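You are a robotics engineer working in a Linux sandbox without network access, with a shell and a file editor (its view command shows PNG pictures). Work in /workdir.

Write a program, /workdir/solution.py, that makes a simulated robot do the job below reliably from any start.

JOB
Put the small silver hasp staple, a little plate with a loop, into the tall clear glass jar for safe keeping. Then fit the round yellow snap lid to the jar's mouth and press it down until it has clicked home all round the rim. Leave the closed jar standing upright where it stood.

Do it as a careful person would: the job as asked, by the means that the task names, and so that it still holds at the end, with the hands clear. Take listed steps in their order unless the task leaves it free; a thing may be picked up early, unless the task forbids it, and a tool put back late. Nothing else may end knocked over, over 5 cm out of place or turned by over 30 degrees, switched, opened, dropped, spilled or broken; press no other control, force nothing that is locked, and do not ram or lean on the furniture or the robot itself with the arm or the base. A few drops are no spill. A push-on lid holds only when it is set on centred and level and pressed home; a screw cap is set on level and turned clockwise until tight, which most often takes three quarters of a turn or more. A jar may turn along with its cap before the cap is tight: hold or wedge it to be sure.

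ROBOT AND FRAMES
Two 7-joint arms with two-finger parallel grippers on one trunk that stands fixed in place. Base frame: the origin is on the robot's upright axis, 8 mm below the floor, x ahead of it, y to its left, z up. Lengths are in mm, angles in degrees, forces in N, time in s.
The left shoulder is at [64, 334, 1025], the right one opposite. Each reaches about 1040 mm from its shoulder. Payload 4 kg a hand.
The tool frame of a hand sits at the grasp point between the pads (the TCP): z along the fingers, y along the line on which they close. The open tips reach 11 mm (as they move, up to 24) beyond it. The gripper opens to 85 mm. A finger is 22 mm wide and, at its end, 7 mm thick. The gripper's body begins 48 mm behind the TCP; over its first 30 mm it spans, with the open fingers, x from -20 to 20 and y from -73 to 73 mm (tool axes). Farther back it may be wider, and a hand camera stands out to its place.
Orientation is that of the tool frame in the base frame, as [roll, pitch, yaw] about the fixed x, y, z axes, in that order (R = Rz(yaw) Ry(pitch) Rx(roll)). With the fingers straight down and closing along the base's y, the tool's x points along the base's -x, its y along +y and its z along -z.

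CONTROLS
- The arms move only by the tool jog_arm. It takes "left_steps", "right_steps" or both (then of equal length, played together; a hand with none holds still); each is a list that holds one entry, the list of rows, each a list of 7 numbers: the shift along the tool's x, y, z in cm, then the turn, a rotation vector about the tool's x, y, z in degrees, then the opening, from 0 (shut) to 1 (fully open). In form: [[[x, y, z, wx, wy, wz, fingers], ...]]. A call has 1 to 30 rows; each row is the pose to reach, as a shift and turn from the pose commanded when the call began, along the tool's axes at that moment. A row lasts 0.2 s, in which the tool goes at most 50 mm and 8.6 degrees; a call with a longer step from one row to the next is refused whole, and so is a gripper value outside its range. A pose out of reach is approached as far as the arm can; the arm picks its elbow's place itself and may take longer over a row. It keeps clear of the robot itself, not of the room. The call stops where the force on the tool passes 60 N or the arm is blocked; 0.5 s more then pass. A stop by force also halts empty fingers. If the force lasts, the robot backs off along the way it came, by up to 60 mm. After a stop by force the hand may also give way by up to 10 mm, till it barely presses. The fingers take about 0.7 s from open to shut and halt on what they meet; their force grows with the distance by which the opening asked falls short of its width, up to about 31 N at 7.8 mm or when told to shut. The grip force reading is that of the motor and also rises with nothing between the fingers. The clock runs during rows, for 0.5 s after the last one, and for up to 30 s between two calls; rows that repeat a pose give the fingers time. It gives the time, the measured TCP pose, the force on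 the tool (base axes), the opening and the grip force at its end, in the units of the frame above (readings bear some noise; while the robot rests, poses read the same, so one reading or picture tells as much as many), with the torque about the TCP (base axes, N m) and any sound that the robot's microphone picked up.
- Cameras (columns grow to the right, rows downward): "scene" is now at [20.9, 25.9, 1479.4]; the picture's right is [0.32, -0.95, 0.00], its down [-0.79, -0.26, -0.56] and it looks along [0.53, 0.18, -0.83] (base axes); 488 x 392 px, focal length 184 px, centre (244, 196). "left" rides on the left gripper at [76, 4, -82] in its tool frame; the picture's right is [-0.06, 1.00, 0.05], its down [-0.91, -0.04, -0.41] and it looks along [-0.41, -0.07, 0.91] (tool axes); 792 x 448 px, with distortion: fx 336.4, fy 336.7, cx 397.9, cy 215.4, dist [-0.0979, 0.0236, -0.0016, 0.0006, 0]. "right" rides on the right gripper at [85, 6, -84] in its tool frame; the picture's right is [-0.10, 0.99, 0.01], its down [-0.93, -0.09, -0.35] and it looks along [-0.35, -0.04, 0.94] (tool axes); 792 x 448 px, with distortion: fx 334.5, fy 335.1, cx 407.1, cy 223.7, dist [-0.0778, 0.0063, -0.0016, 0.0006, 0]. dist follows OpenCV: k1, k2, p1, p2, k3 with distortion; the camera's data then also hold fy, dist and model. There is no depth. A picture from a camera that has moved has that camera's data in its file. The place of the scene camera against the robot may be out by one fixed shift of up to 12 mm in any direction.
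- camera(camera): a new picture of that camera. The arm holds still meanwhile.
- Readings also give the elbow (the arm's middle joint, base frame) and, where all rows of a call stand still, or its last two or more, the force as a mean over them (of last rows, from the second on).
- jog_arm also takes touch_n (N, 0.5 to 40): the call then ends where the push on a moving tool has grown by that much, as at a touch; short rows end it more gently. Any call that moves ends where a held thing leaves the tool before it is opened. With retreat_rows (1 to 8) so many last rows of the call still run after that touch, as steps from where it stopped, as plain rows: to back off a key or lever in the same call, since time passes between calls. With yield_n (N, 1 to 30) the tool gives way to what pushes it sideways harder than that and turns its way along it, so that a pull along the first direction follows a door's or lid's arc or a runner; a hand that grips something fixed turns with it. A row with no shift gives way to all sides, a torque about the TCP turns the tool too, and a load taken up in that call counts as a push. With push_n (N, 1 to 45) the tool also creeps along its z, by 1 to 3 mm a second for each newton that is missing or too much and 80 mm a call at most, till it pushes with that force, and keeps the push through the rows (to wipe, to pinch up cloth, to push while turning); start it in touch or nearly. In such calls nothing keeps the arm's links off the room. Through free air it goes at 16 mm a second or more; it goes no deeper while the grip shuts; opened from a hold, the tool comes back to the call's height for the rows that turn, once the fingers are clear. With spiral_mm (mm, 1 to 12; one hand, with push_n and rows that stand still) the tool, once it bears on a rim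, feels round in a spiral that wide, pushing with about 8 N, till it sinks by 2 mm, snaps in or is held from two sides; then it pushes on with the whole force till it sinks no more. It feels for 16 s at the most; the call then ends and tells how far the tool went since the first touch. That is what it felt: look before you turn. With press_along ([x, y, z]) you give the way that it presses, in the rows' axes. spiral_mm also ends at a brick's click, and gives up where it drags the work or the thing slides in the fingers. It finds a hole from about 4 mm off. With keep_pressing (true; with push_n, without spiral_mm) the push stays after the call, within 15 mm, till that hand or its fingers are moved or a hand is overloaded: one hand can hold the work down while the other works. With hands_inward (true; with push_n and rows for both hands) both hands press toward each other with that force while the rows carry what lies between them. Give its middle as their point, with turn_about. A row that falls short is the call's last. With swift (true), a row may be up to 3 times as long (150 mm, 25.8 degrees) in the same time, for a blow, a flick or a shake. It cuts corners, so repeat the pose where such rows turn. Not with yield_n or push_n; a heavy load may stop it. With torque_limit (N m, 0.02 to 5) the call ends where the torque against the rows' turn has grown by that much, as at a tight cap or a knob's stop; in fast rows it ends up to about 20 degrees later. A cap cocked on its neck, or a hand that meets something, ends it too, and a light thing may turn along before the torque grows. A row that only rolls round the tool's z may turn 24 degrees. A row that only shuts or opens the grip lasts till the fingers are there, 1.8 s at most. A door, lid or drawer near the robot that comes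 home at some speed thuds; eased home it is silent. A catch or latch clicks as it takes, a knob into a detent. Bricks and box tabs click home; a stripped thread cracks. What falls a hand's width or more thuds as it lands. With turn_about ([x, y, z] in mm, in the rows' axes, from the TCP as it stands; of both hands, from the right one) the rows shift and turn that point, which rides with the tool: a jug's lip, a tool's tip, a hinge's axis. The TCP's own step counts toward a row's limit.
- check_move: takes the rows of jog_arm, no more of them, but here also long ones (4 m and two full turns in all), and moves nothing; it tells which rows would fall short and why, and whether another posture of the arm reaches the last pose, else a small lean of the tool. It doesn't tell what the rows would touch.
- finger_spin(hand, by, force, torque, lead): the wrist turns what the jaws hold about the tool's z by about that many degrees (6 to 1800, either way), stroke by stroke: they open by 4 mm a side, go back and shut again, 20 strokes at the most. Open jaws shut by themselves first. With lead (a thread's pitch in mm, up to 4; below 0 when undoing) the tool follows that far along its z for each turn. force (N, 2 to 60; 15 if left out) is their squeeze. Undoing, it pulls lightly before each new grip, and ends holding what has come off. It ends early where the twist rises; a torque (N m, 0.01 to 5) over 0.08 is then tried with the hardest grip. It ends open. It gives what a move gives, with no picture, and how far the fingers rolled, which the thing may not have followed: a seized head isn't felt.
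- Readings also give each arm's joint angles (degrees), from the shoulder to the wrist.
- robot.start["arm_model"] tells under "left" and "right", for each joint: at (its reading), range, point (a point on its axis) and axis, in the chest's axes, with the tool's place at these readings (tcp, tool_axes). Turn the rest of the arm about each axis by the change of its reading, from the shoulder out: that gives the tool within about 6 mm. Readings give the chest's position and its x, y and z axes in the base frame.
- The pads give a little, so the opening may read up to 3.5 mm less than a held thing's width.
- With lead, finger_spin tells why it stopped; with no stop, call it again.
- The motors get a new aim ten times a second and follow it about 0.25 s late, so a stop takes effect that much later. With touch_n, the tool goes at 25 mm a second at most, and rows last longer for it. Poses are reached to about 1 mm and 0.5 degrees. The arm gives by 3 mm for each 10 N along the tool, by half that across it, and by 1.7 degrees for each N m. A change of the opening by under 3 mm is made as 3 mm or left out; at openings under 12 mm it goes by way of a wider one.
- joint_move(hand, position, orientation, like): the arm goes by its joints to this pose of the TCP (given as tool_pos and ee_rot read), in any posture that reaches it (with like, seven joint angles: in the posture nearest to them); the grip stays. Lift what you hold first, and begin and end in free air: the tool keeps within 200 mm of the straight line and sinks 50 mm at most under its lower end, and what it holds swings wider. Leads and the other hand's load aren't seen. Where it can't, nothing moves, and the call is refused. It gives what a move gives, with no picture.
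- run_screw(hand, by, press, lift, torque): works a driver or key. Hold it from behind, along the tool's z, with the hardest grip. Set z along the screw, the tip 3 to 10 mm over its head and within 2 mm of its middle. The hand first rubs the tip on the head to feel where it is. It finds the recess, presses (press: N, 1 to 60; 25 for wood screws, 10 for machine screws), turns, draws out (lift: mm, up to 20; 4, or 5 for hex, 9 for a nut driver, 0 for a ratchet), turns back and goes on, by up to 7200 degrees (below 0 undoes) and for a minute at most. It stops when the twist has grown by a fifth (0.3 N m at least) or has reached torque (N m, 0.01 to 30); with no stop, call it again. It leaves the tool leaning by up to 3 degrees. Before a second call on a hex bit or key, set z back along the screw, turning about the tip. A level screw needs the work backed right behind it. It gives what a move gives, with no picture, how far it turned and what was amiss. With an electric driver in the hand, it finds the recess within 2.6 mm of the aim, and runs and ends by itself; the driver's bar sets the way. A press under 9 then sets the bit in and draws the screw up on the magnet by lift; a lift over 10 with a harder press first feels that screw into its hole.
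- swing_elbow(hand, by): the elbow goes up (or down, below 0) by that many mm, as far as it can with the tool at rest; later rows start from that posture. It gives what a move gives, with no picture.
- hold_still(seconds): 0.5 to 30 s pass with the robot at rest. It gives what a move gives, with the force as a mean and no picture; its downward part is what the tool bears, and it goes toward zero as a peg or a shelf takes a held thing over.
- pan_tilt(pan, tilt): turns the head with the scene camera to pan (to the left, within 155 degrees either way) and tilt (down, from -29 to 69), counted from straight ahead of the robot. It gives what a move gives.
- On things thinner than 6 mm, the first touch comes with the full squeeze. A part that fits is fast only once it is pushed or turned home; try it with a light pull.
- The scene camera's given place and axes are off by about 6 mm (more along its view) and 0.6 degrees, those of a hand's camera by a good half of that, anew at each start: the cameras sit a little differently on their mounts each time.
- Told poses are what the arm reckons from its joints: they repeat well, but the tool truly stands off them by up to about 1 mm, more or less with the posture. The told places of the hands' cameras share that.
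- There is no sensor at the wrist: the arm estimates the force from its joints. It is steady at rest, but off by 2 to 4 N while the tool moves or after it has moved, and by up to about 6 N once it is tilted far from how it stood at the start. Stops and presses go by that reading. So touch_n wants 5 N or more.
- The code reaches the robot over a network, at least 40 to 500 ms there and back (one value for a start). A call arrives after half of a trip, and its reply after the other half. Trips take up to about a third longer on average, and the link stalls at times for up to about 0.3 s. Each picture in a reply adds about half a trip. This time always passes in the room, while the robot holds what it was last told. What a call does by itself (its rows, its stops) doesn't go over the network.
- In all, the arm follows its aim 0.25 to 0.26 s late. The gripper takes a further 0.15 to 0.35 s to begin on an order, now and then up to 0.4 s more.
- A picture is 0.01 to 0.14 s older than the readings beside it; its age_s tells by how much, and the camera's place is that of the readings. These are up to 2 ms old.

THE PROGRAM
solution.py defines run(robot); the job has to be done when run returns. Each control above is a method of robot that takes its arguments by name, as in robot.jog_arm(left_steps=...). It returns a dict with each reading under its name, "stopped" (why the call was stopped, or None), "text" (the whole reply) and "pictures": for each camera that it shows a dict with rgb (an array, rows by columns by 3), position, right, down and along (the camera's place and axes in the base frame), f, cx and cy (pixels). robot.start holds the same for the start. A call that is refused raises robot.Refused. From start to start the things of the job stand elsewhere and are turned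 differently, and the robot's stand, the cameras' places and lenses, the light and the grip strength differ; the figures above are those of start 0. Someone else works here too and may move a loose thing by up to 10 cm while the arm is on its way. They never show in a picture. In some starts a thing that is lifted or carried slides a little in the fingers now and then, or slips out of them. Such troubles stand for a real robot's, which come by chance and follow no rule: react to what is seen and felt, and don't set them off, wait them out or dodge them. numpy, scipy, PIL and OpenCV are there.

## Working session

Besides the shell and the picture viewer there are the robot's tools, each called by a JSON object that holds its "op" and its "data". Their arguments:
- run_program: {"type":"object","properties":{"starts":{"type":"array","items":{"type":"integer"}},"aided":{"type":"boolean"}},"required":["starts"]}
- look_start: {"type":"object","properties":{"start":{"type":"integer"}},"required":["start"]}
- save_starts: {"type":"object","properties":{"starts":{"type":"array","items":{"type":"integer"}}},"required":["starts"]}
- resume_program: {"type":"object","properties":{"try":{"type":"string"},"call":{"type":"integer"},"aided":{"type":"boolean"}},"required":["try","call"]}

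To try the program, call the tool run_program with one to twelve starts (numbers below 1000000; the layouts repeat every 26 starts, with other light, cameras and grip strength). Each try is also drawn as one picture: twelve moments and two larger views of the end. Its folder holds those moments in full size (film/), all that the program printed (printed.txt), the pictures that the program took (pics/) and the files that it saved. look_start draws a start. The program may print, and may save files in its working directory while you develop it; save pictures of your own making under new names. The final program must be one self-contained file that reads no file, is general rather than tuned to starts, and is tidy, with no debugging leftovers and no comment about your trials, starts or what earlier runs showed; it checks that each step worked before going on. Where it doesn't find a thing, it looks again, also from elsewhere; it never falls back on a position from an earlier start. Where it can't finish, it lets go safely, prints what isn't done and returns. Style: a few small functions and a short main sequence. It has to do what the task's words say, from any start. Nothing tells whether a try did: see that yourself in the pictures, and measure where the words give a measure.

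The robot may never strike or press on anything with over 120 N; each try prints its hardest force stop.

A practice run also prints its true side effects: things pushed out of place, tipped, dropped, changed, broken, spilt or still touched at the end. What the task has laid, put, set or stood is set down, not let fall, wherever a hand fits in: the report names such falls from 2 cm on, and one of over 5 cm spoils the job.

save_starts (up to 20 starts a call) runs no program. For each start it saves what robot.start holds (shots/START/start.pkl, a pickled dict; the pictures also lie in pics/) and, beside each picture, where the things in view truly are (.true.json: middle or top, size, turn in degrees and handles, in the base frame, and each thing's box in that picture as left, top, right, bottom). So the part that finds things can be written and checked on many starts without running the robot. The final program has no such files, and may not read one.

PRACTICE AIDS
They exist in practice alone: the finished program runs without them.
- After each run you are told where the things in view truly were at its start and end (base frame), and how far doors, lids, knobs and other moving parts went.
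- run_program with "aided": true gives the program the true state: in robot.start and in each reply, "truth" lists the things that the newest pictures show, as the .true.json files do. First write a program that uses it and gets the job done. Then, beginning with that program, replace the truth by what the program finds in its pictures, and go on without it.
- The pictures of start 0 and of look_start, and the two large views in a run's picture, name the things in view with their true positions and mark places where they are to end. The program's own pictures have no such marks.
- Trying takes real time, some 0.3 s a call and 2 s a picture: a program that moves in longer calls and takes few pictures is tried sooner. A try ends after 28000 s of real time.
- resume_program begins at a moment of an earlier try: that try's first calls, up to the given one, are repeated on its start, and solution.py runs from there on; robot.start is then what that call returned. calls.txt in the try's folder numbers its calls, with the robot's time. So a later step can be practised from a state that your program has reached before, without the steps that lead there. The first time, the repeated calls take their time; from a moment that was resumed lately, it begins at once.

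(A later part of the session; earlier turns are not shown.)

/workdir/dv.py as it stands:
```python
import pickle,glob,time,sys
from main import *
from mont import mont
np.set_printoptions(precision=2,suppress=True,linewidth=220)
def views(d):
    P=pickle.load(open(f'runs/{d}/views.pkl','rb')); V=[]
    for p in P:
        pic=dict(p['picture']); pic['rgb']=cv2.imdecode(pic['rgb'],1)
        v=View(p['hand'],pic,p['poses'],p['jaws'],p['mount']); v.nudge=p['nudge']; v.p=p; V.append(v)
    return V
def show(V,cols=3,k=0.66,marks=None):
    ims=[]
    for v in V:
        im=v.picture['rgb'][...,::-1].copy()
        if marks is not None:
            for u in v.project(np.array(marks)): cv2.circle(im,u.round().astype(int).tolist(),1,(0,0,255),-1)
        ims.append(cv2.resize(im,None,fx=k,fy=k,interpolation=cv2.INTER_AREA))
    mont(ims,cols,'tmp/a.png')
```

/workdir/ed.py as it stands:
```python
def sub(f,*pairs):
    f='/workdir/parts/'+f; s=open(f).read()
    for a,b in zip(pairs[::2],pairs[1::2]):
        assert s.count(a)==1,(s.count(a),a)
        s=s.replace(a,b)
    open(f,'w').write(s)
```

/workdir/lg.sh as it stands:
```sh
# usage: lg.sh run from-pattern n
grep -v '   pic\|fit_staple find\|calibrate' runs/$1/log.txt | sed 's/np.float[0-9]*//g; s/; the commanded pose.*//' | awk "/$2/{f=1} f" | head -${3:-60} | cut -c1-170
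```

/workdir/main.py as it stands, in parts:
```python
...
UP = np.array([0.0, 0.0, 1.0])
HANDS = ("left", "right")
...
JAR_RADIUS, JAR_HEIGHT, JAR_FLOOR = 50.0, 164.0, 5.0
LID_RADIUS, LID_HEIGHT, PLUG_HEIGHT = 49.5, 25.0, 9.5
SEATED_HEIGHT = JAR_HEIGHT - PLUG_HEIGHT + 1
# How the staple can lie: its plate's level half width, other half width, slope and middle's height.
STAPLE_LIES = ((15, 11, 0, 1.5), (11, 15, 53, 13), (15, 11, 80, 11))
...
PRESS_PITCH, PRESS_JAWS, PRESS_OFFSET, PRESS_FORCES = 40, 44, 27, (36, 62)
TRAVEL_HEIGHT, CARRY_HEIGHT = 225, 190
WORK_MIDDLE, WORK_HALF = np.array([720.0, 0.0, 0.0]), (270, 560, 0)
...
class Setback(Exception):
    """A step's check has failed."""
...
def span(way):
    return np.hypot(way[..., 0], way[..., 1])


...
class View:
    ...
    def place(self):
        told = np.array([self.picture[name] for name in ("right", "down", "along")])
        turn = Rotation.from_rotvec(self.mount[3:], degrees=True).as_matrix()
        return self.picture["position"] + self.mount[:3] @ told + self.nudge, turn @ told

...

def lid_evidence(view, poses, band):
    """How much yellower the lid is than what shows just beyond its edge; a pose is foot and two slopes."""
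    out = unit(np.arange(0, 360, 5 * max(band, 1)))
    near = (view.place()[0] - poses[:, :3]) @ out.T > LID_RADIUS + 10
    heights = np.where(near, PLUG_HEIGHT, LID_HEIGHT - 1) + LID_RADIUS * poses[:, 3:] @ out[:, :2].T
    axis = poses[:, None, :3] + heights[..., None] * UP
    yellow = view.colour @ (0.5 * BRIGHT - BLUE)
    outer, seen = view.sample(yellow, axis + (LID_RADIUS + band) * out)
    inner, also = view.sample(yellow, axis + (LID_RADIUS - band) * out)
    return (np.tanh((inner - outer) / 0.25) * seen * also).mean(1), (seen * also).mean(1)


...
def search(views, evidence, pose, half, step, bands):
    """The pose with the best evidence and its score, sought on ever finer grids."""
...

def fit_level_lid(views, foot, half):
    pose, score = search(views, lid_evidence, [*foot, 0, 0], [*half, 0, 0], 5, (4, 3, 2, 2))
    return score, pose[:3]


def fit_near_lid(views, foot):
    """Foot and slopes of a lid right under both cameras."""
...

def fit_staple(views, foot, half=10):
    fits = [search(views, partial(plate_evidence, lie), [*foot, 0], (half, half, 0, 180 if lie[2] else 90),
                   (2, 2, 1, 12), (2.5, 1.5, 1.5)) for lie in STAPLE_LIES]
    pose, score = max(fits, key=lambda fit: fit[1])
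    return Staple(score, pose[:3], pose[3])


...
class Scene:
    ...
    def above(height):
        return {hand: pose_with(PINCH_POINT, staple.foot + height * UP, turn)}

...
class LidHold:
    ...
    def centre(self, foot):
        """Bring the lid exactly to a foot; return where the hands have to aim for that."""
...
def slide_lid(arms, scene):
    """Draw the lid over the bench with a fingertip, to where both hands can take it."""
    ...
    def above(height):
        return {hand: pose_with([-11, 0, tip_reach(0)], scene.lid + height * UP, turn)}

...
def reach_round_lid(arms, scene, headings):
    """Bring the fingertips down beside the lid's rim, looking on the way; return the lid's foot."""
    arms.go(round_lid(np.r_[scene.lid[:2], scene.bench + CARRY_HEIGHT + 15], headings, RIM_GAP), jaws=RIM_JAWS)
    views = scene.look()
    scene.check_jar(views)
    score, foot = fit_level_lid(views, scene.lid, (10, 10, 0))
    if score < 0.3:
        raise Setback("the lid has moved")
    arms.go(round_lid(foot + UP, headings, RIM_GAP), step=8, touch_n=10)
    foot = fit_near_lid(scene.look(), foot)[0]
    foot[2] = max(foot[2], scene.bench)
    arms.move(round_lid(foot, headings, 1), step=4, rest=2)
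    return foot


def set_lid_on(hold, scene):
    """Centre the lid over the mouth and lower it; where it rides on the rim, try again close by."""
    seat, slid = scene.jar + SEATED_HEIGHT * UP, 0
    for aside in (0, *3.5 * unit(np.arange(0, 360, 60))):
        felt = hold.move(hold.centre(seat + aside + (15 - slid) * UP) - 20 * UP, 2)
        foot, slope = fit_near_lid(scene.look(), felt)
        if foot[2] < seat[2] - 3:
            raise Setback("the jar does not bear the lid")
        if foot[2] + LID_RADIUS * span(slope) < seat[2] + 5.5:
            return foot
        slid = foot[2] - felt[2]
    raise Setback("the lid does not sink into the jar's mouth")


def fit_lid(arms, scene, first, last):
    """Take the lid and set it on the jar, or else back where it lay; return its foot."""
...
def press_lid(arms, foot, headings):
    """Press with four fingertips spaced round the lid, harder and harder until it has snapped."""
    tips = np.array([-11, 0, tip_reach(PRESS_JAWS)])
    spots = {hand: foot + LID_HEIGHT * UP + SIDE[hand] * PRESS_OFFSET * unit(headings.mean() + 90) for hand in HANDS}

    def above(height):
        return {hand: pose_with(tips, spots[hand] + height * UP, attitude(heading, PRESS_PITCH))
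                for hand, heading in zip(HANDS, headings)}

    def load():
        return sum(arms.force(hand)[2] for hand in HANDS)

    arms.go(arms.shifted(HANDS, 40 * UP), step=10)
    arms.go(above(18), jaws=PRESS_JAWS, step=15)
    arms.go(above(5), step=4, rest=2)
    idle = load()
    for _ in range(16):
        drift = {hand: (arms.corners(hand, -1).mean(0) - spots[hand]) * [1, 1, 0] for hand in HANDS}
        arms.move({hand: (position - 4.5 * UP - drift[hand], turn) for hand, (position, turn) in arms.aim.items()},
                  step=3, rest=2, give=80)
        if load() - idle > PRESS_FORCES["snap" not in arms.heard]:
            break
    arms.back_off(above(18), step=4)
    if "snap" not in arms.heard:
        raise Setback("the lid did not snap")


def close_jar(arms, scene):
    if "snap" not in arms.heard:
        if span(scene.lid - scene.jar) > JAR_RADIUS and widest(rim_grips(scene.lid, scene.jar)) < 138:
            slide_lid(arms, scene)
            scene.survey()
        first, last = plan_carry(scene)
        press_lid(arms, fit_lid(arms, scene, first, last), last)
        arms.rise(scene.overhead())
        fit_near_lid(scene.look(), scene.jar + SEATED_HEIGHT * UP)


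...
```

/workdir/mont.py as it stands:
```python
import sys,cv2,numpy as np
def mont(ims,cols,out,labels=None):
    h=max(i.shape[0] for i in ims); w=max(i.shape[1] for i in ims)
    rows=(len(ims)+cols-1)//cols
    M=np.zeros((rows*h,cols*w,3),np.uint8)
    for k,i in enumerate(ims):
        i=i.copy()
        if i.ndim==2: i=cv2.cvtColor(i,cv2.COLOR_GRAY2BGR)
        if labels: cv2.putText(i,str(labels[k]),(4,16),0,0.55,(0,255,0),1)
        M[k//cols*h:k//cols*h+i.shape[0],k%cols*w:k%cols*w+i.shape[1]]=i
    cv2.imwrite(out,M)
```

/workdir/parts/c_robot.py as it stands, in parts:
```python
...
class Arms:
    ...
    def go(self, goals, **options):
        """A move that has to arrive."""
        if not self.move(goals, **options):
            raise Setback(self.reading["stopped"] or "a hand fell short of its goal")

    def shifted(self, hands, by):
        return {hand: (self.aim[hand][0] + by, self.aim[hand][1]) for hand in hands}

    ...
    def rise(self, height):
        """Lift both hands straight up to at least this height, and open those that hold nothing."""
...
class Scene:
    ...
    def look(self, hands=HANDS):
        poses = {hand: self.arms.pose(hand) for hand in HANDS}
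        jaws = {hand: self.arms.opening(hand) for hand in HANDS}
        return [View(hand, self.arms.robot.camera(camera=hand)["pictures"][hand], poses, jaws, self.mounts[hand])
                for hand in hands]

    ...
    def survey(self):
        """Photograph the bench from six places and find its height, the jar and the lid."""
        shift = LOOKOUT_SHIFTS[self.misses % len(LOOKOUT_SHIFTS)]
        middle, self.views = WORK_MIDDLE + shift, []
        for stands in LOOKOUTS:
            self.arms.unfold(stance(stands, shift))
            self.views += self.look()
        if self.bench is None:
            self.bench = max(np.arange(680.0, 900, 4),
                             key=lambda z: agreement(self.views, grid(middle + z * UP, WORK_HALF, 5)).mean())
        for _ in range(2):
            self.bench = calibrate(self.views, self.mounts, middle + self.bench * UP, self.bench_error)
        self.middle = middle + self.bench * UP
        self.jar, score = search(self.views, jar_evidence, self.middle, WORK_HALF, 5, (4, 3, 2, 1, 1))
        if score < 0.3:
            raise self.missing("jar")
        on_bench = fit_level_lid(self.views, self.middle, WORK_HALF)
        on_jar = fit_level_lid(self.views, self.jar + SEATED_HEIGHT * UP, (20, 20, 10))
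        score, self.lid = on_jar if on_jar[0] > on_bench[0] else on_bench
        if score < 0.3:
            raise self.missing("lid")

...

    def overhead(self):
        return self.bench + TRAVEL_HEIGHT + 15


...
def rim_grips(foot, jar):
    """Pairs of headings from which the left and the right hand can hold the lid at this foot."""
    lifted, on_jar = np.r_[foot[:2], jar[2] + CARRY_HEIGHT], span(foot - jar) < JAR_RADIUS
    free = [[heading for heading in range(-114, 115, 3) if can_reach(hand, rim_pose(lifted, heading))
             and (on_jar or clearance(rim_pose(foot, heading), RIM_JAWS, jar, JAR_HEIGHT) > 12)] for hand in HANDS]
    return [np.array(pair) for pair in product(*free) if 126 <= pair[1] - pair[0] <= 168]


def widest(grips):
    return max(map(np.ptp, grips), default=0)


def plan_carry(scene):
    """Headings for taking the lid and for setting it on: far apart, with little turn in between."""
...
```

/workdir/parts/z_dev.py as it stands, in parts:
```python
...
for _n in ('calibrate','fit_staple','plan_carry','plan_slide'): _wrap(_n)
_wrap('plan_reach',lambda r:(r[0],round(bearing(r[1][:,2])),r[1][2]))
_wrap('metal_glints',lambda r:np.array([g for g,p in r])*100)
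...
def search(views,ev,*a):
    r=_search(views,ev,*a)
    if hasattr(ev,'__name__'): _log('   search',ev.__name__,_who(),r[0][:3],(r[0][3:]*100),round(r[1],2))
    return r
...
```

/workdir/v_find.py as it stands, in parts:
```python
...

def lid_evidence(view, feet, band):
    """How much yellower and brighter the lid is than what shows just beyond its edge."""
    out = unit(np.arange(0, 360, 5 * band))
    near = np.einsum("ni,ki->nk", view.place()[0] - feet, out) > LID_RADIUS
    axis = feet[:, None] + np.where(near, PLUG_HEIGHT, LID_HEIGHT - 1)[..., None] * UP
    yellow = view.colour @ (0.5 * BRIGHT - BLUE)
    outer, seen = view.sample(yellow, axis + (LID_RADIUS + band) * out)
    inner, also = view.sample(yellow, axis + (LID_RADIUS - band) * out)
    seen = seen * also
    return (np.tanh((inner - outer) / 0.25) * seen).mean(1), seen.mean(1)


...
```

View /workdir/tmp/a.png

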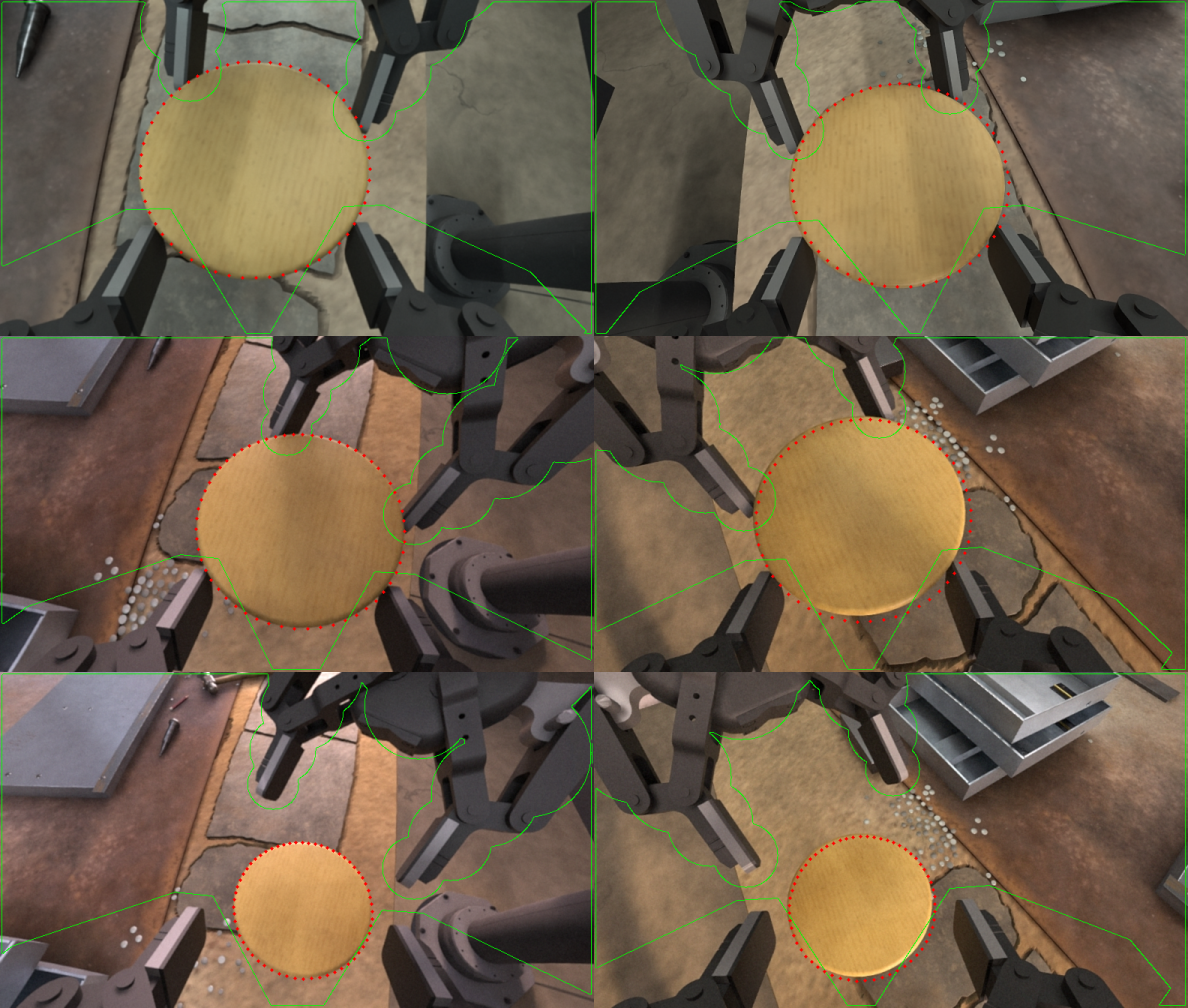

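```bash
cd /workdir && cat > t14.py <<'E'
from dv import *
for d in sorted(glob.glob('runs/022_*')+glob.glob('runs/017_*')):
    V=views(d[5:]); out=[]
    for who in ('set_lid_on','close_jar'):
        W=[v for v in V if v.p['who'].startswith(who)]
        for a,b in zip(W[::2],W[1::2]):
            seat=b.p['jar']+SEATED_HEIGHT*UP; T=b.p['truth']
            pose,sc=search([a,b],lid_evidence,[*seat,0,0],(10,10,12,0,0),2,(2,1.2,0.7,0.7))
            p2=fit_level_lid([a,b],seat,(10,10,15))
            out.append(f"{who[0]} true {T['lid'][0][2]-T['glass storage jar'][0][2]-86:.0f} t{T['lid'][1]} est {pose[2]-seat[2]:.1f} {p2[1][2]-seat[2]:.1f}")
    print(d[5:],' | '.join(out))
E
python3 t14.py
```

```text
017_start0 s true 0 t0 est 0.0 -1.2 | c true 0 t0 est -2.2 -2.5
017_start10 s true -1 t0 est -1.8 -1.9 | c true -1 t0 est -1.2 -1.9
017_start11 s true 0 t0 est -0.2 -0.6 | c true -1 t0 est -0.5 -0.6
017_start12 s true -1 t0 est -1.2 -1.2 | c true -1 t0 est -0.5 0.0
017_start13 s true 0 t0 est 0.0 1.2 | c true -1 t0 est 0.0 0.0
017_start2 s true 0 t0 est 0.2 -0.6 | s true 4 t7 est 4.0 4.4 | s true 0 t0 est 0.5 -0.6 | c true -1 t0 est 0.0 0.0
017_start3 s true -1 t1 est -0.2 -0.6 | c true 0 t0 est -1.0 -0.6
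017_start4 s true 0 t0 est 0.2 0.0 | c true -1 t0 est -0.2 -0.6
017_start5 s true 1 t3 est 0.5 0.0 | s true 1 t3 est 0.2 0.6 | s true 9 t0 est 8.5 8.8 | s true 8 t0 est 8.8 8.8 | s true 8 t0 est 8.8 8.1
017_start6 s true 0 t0 est -0.8 -0.6 | c true 0 t0 est -2.0 -2.5
017_start8 s true 0 t0 est -1.0 0.0 | c true -1 t0 est -0.5 -0.6
017_start9 s true -1 t1 est -0.5 0.0 | c true -1 t0 est -0.5 -0.6
022_start0 s true 0 t0 est -1.2 -1.2 | c true 0 t0 est -2.0 -2.5
022_start10 s true -1 t0 est -1.5 -1.2 | c true -1 t0 est -0.8 -1.2
022_start19 s true 0 t0 est -0.8 -0.6 | c true -1 t0 est -1.2 -1.2
022_start22 s true 0 t0 est 0.0 0.6 | c true 0 t0 est 0.0 0.0
022_start25 s true -1 t0 est -2.0 -1.9 | c true 0 t0 est -2.8 -3.1
022_start5 s true 0 t0 est -0.2 0.0 | c true -1 t0 est 0.5 0.6
```

```bash
cd /workdir && sh lg.sh 022_start22 lower_into 22; grep -h -A1 "lower_into_jar.*touch_n" runs/022_*/log.txt runs/017_*/log.txt | grep "^  " | cut -c1-90
```

```text
89.7 lower_into_jar/stow_staple {'step': 20} True  
      l [ 852.5   15.3 1018.6] err [ 0.5  0.8 -1. ] hd -22 F [3.4, 0.9, 1.7] op 2.1 [ 10  60 -47  35  49  56 -16]
      r [ 670.  -450.5 1060.4] err [ 0.  -0.5  0.4] hd 65 F [2.8, -2.3, -2.0] op 85.0 [-57  60 -60  57 -11  75  87]
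      TRUTH hasp staple [862.0, 12.0, 1002.0] 14 -112.0
      TRUTH hasp staple [862.0, 13.0, 1002.0] 14 -112.0
   check_jar [0.48 0.56]
94.0 lower_into_jar/stow_staple {'step': 5, 'touch_n': 7} True  
      l [852.9  15.4 940.8] err [ 0.9  0.9 -0.8] hd -22 F [4.5, 0.7, 1.3] op 2.1 [  8  63 -45  45  54  45 -23]
      TRUTH hasp staple [862.0, 12.0, 924.0] 14 -112.0
   check_jar [0.47 0.56]
96.4 lower_into_jar/stow_staple {'jaws': 16.1, 'rest': 4} True  
      l [852.7  15.2 941.3] err [ 0.7  0.7 -0.3] hd -22 F [4.5, 0.7, 1.4] op 16.1 [  8  63 -45  45  54  45 -23]
98.1 back_off/rise {'step': 20} True  
      l [ 852.2   15.3 1021.5] err [ 0.2  0.8 -0.3] hd -22 F [2.8, 0.9, 0.0] op 16.1 [ 10  60 -47  35  49  56 -16]
      r [ 670.  -450.6 1060.3] err [ 0.  -0.6  0.3] hd 65 F [2.8, -2.2, -2.1] op 85.0 [-57  60 -60  57 -11  75  87]
99.7 rise {'jaws': 85} True  
      l [ 852.5   15.7 1021.7] err [ 0.5  1.2 -0.1] hd -22 F [2.6, 0.4, -0.4] op 85.0 [ 10  60 -47  35  49  56 -16]
113.6 unfold/survey {} True  
      l [ 519.9  309.5 1089.8] err [-0.1 -0.5 -0.2] hd -5 F [3.2, 0.8, 0.7] op 85.0 [-20  -7 -17 128 -48  11  51]
      r [ 520.  -229.7 1090.1] err [0.  0.3 0.1] hd 10 F [2.1, -1.5, 1.5] op 85.0 [ 27  -6  11 127  38   9 -41]
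      TRUTH hasp staple [870.0, 9.0, 797.0] 0 -112.0
129.6 unfold/survey {} True  
      l [611.  158.7 937. ] err [-0.5 -0.3 -0.4] hd -18 F [-0.4, 1.3, 0.6] op 1.9 [-17  57
      l [728.7 111.  928.1] err [ 0.3 -0.5 -0.4] hd -19 F [0.6, -0.7, 1.1] op 2.1 [  1  67
      l [805.  237.7 938.1] err [ 0.2  0.5 -0.6] hd -7 F [-0.3, 0.2, 0.5] op 2.0 [ -6  61 
      l [852.9  15.4 940.8] err [ 0.9  0.9 -0.8] hd -22 F [4.5, 0.7, 1.3] op 2.1 [  8  63 
      l [ 693.6 -106.4  933.5] err [-0.7 -0.4 -0.8] hd -35 F [0.4, -1.0, 1.2] op 1.9 [ 29 
      l [773.3 259.  929.3] err [ 0.7  1.  -0.9] hd -6 F [0.4, 4.3, 1.3] op 2.0 [-13  58 -
      l [611.3 159.9 936.1] err [-0.2  0.6 -1.2] hd -18 F [-0.1, 0.1, 0.5] op 1.9 [-17  56
      l [727.7 111.  929.2] err [-0.4 -0.5 -0.6] hd -19 F [-0.9, -1.2, -0.1] op 2.1 [ 13  
      l [594.6 -31.8 928.1] err [-0.4  0.6  0.2] hd -35 F [1.2, -0.9, 1.6] op 1.9 [32 44 -
      l [766.3   8.5 939.7] err [ 0.1  0.1 -0.5] hd -25 F [-0.2, 0.0, 1.9] op 2.2 [  6  67
      l [ 767.9 -183.   941.3] err [ 0.   0.  -1.3] hd -36 F [1.0, 0.0, -1.3] op 2.2 [ 17 
      l [804.  106.9 937. ] err [ 0.2 -0.4 -0.6] hd -17 F [-0.6, -1.0, 1.1] op 2.0 [  0  6
      l [709.8 -89.6 941.2] err [-0.5  0.5 -0.6] hd -33 F [0.5, 0.2, 1.6] op 2.0 [ 13  67 
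      l [750.9 -42.9 931.7] err [-0.1 -0.5 -0.5] hd -29 F [0.3, 0.8, 1.0] op 2.1 [ 11  68 
      l [773.2 258.2 929.4] err [ 0.6  0.5 -0.6] hd -6 F [0.5, 1.5, 1.0] op 2.0 [-13  58 -
      l [683.3 170.5 934.7] err [-0.5  0.6 -0.4] hd -15 F [1.9, -0.4, 0.8] op 2.0 [ -9  56
      l [705.7   0.1 933.2] err [0.1 0.2 0.1] hd -28 F [-0.1, 0.4, 1.8] op 2.1 [  6  66 -7
      l [782.7 153.8 933.9] err [-1.  -1.1 -0.3] hd -14 F [0.4, 0.8, -0.9] op 2.0 [ -5  68
```

```bash
cd /workdir && python3 - <<'E'
from dv import *
V=views('017_start5')
W=[v for v in V if v.p['truth'].get('lid',[0,0])[1]==180]
print([(i,v.p['who'][:6]) for i,v in enumerate(W[:12])])
show([W[i] for i in (2,4,7,8)],2,0.75)
import pickle
st=pickle.load(open('shots/0/start.pkl','rb'))
print([j['range'] for j in st['arm_model']['left']['joints']] if 'joints' in st['arm_model']['left'] else st['arm_model']['left'].keys())
E
```

```text
[(0, 'survey'), (1, 'survey'), (2, 'survey'), (3, 'survey'), (4, 'survey'), (5, 'survey'), (6, 'reach_'), (7, 'reach_'), (8, 'reach_'), (9, 'reach_'), (10, 'survey'), (11, 'survey')]
dict_keys(['at', 'range', 'point', 'axis', 'slides', 'tcp', 'tool_axes'])
```

View /workdir/tmp/a.png

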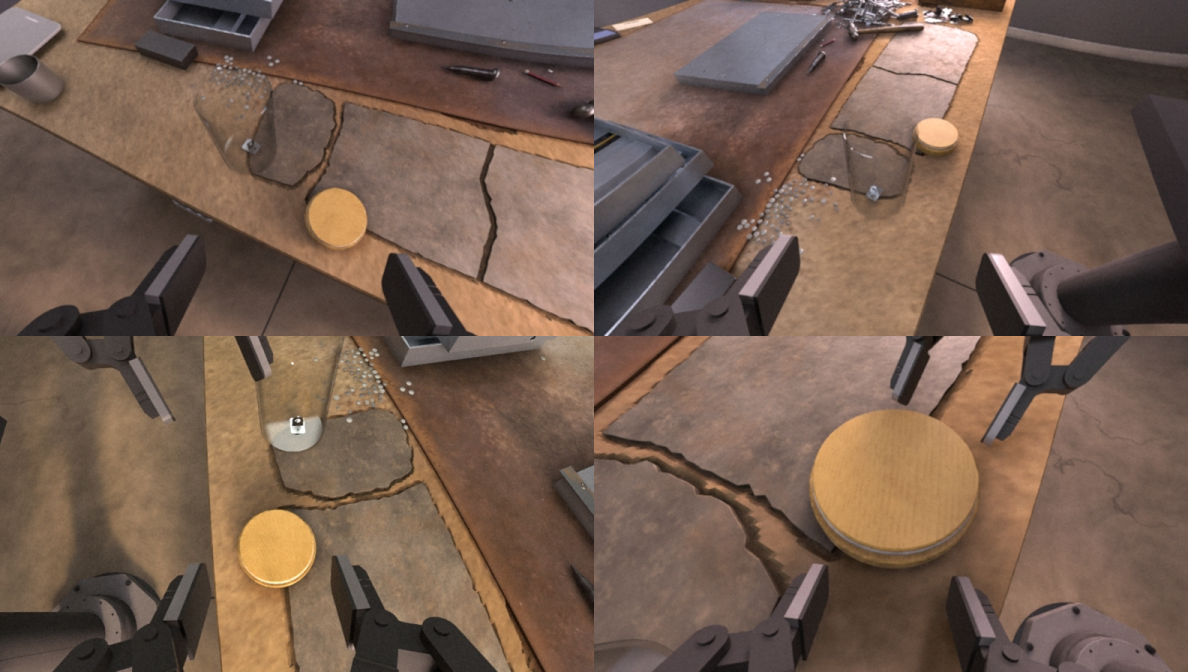

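```bash
cd /workdir && python3 - <<'E'
from ed import sub
s=open('parts/b_vision.py').read()
a=s.index('def fit_level_lid'); b=s.index('def fit_staple')
s=s[:a]+'''def match_lid(views, foot, half):
    return search(views, lid_evidence, foot, half, 5, (4, 3, 2, 1.2, 0.8))


def spot_lid(views, foot, half=(10, 10, 15)):
    """The foot of a lid that should be right under both cameras."""
    foot, score = match_lid(views, foot, half)
    if score < 0.3:
        raise Setback("the lid is not seen under the hands")
    return foot


'''+s[b:]
open('parts/b_vision.py','w').write(s)
sub('b_vision.py',
'''def lid_evidence(view, poses, band):
    """How much yellower the lid is than what shows just beyond its edge; a pose is foot and two slopes."""''',
'''def lid_evidence(view, feet, band):
    """How much yellower the lid is than what shows just beyond its edge."""''',
'''    near = (view.place()[0] - poses[:, :3]) @ out.T > LID_RADIUS + 10
    heights = np.where(near, PLUG_HEIGHT, LID_HEIGHT - 1) + LID_RADIUS * poses[:, 3:] @ out[:, :2].T
    axis = poses[:, None, :3] + heights[..., None] * UP
''','''    near = (view.place()[0] - feet) @ out.T > LID_RADIUS + 10
    axis = feet[:, None] + np.where(near, PLUG_HEIGHT, LID_HEIGHT - 1)[..., None] * UP
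''')
sub('c_robot.py',
'''        on_bench = fit_level_lid(self.views, self.middle, WORK_HALF)
        on_jar = fit_level_lid(self.views, self.jar + SEATED_HEIGHT * UP, (20, 20, 10))
        score, self.lid = on_jar if on_jar[0] > on_bench[0] else on_bench
''','''        on_bench = match_lid(self.views, self.middle, WORK_HALF)
        on_jar = match_lid(self.views, self.seat(), (35, 35, 10))
        self.lid, score = max(on_bench, on_jar, key=lambda match: match[1])
''',
'''    def overhead(self):
        return self.bench + TRAVEL_HEIGHT + 15
''','''    def seat(self):
        """Where the lid's foot is when it lies in the jar's mouth."""
        return self.jar + (JAR_HEIGHT - PLUG_HEIGHT + 1) * UP

    def seated(self, foot):
        return span(foot - self.jar) < 6 and -4.5 < foot[2] - self.seat()[2] < 2.3

    def overhead(self):
        return (self.bench or 0) + TRAVEL_HEIGHT + 15
''')
sub('a_geometry.py',"SEATED_HEIGHT = JAR_HEIGHT - PLUG_HEIGHT + 1\n","")
sub('d_task.py',
'''    score, foot = fit_level_lid(views, scene.lid, (10, 10, 0))
    if score < 0.3:
        raise Setback("the lid has moved")
''','''    foot = spot_lid(views, scene.lid, (10, 10, 0))
''',
"fit_near_lid(scene.look(), foot)[0]","spot_lid(scene.look(), foot)",
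'''    seat, slid = scene.jar + SEATED_HEIGHT * UP, 0
''','''    slid = 0
''',
'''hold.centre(seat + aside + (15 - slid) * UP) - 20 * UP, 2)
        foot, slope = fit_near_lid(scene.look(), felt)
        if foot[2] < seat[2] - 3:
            raise Setback("the jar does not bear the lid")
        if foot[2] + LID_RADIUS * span(slope) < seat[2] + 5.5:
            return foot
''','''hold.centre(scene.seat() + aside + (15 - slid) * UP) - 22 * UP, 2)
        foot = spot_lid(scene.look(), felt)
        if scene.seated(foot):
            return foot
        if foot[2] < scene.seat()[2]:
            raise Setback("the jar is no longer where it stood")
''',
'''def close_jar(arms, scene):
    if "snap" not in arms.heard:
        if span(scene.lid - scene.jar) > JAR_RADIUS and widest(rim_grips(scene.lid, scene.jar)) < 138:
            slide_lid(arms, scene)
            scene.survey()
        first, last = plan_carry(scene)
        press_lid(arms, fit_lid(arms, scene, first, last), last)
        arms.rise(scene.overhead())
        fit_near_lid(scene.look(), scene.jar + SEATED_HEIGHT * UP)
''','''def close_jar(arms, scene):
    if span(scene.lid - scene.jar) > JAR_RADIUS and widest(rim_grips(scene.lid, scene.jar)) < 135:
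        slide_lid(arms, scene)
        scene.survey()
    first, last = plan_carry(scene)
    press_lid(arms, scene.lid if scene.seated(scene.lid) else fit_lid(arms, scene, first, last), last)
    arms.rise(scene.overhead())
    if not scene.seated(spot_lid(scene.look(), scene.seat())):
        raise Setback("the lid does not sit where it was pressed")
''',
'''    arms.go(arms.shifted(HANDS, 40 * UP), step=10)
    arms.go(above(18), jaws=PRESS_JAWS, step=15)
    arms.go(above(5), step=4, rest=2)
''','''    arms.rise(foot[2] + 75)
    arms.go(above(30), jaws=PRESS_JAWS, step=20)
    arms.go(above(5), step=5, rest=2)
''')
sub('z_dev.py',"r[0][:3],(r[0][3:]*100),round","r[0],round")
E
sh mk.sh parts/z_dev.py; grep -n "SEATED\|fit_near\|fit_level" main.py
```

```text
(no output)
```

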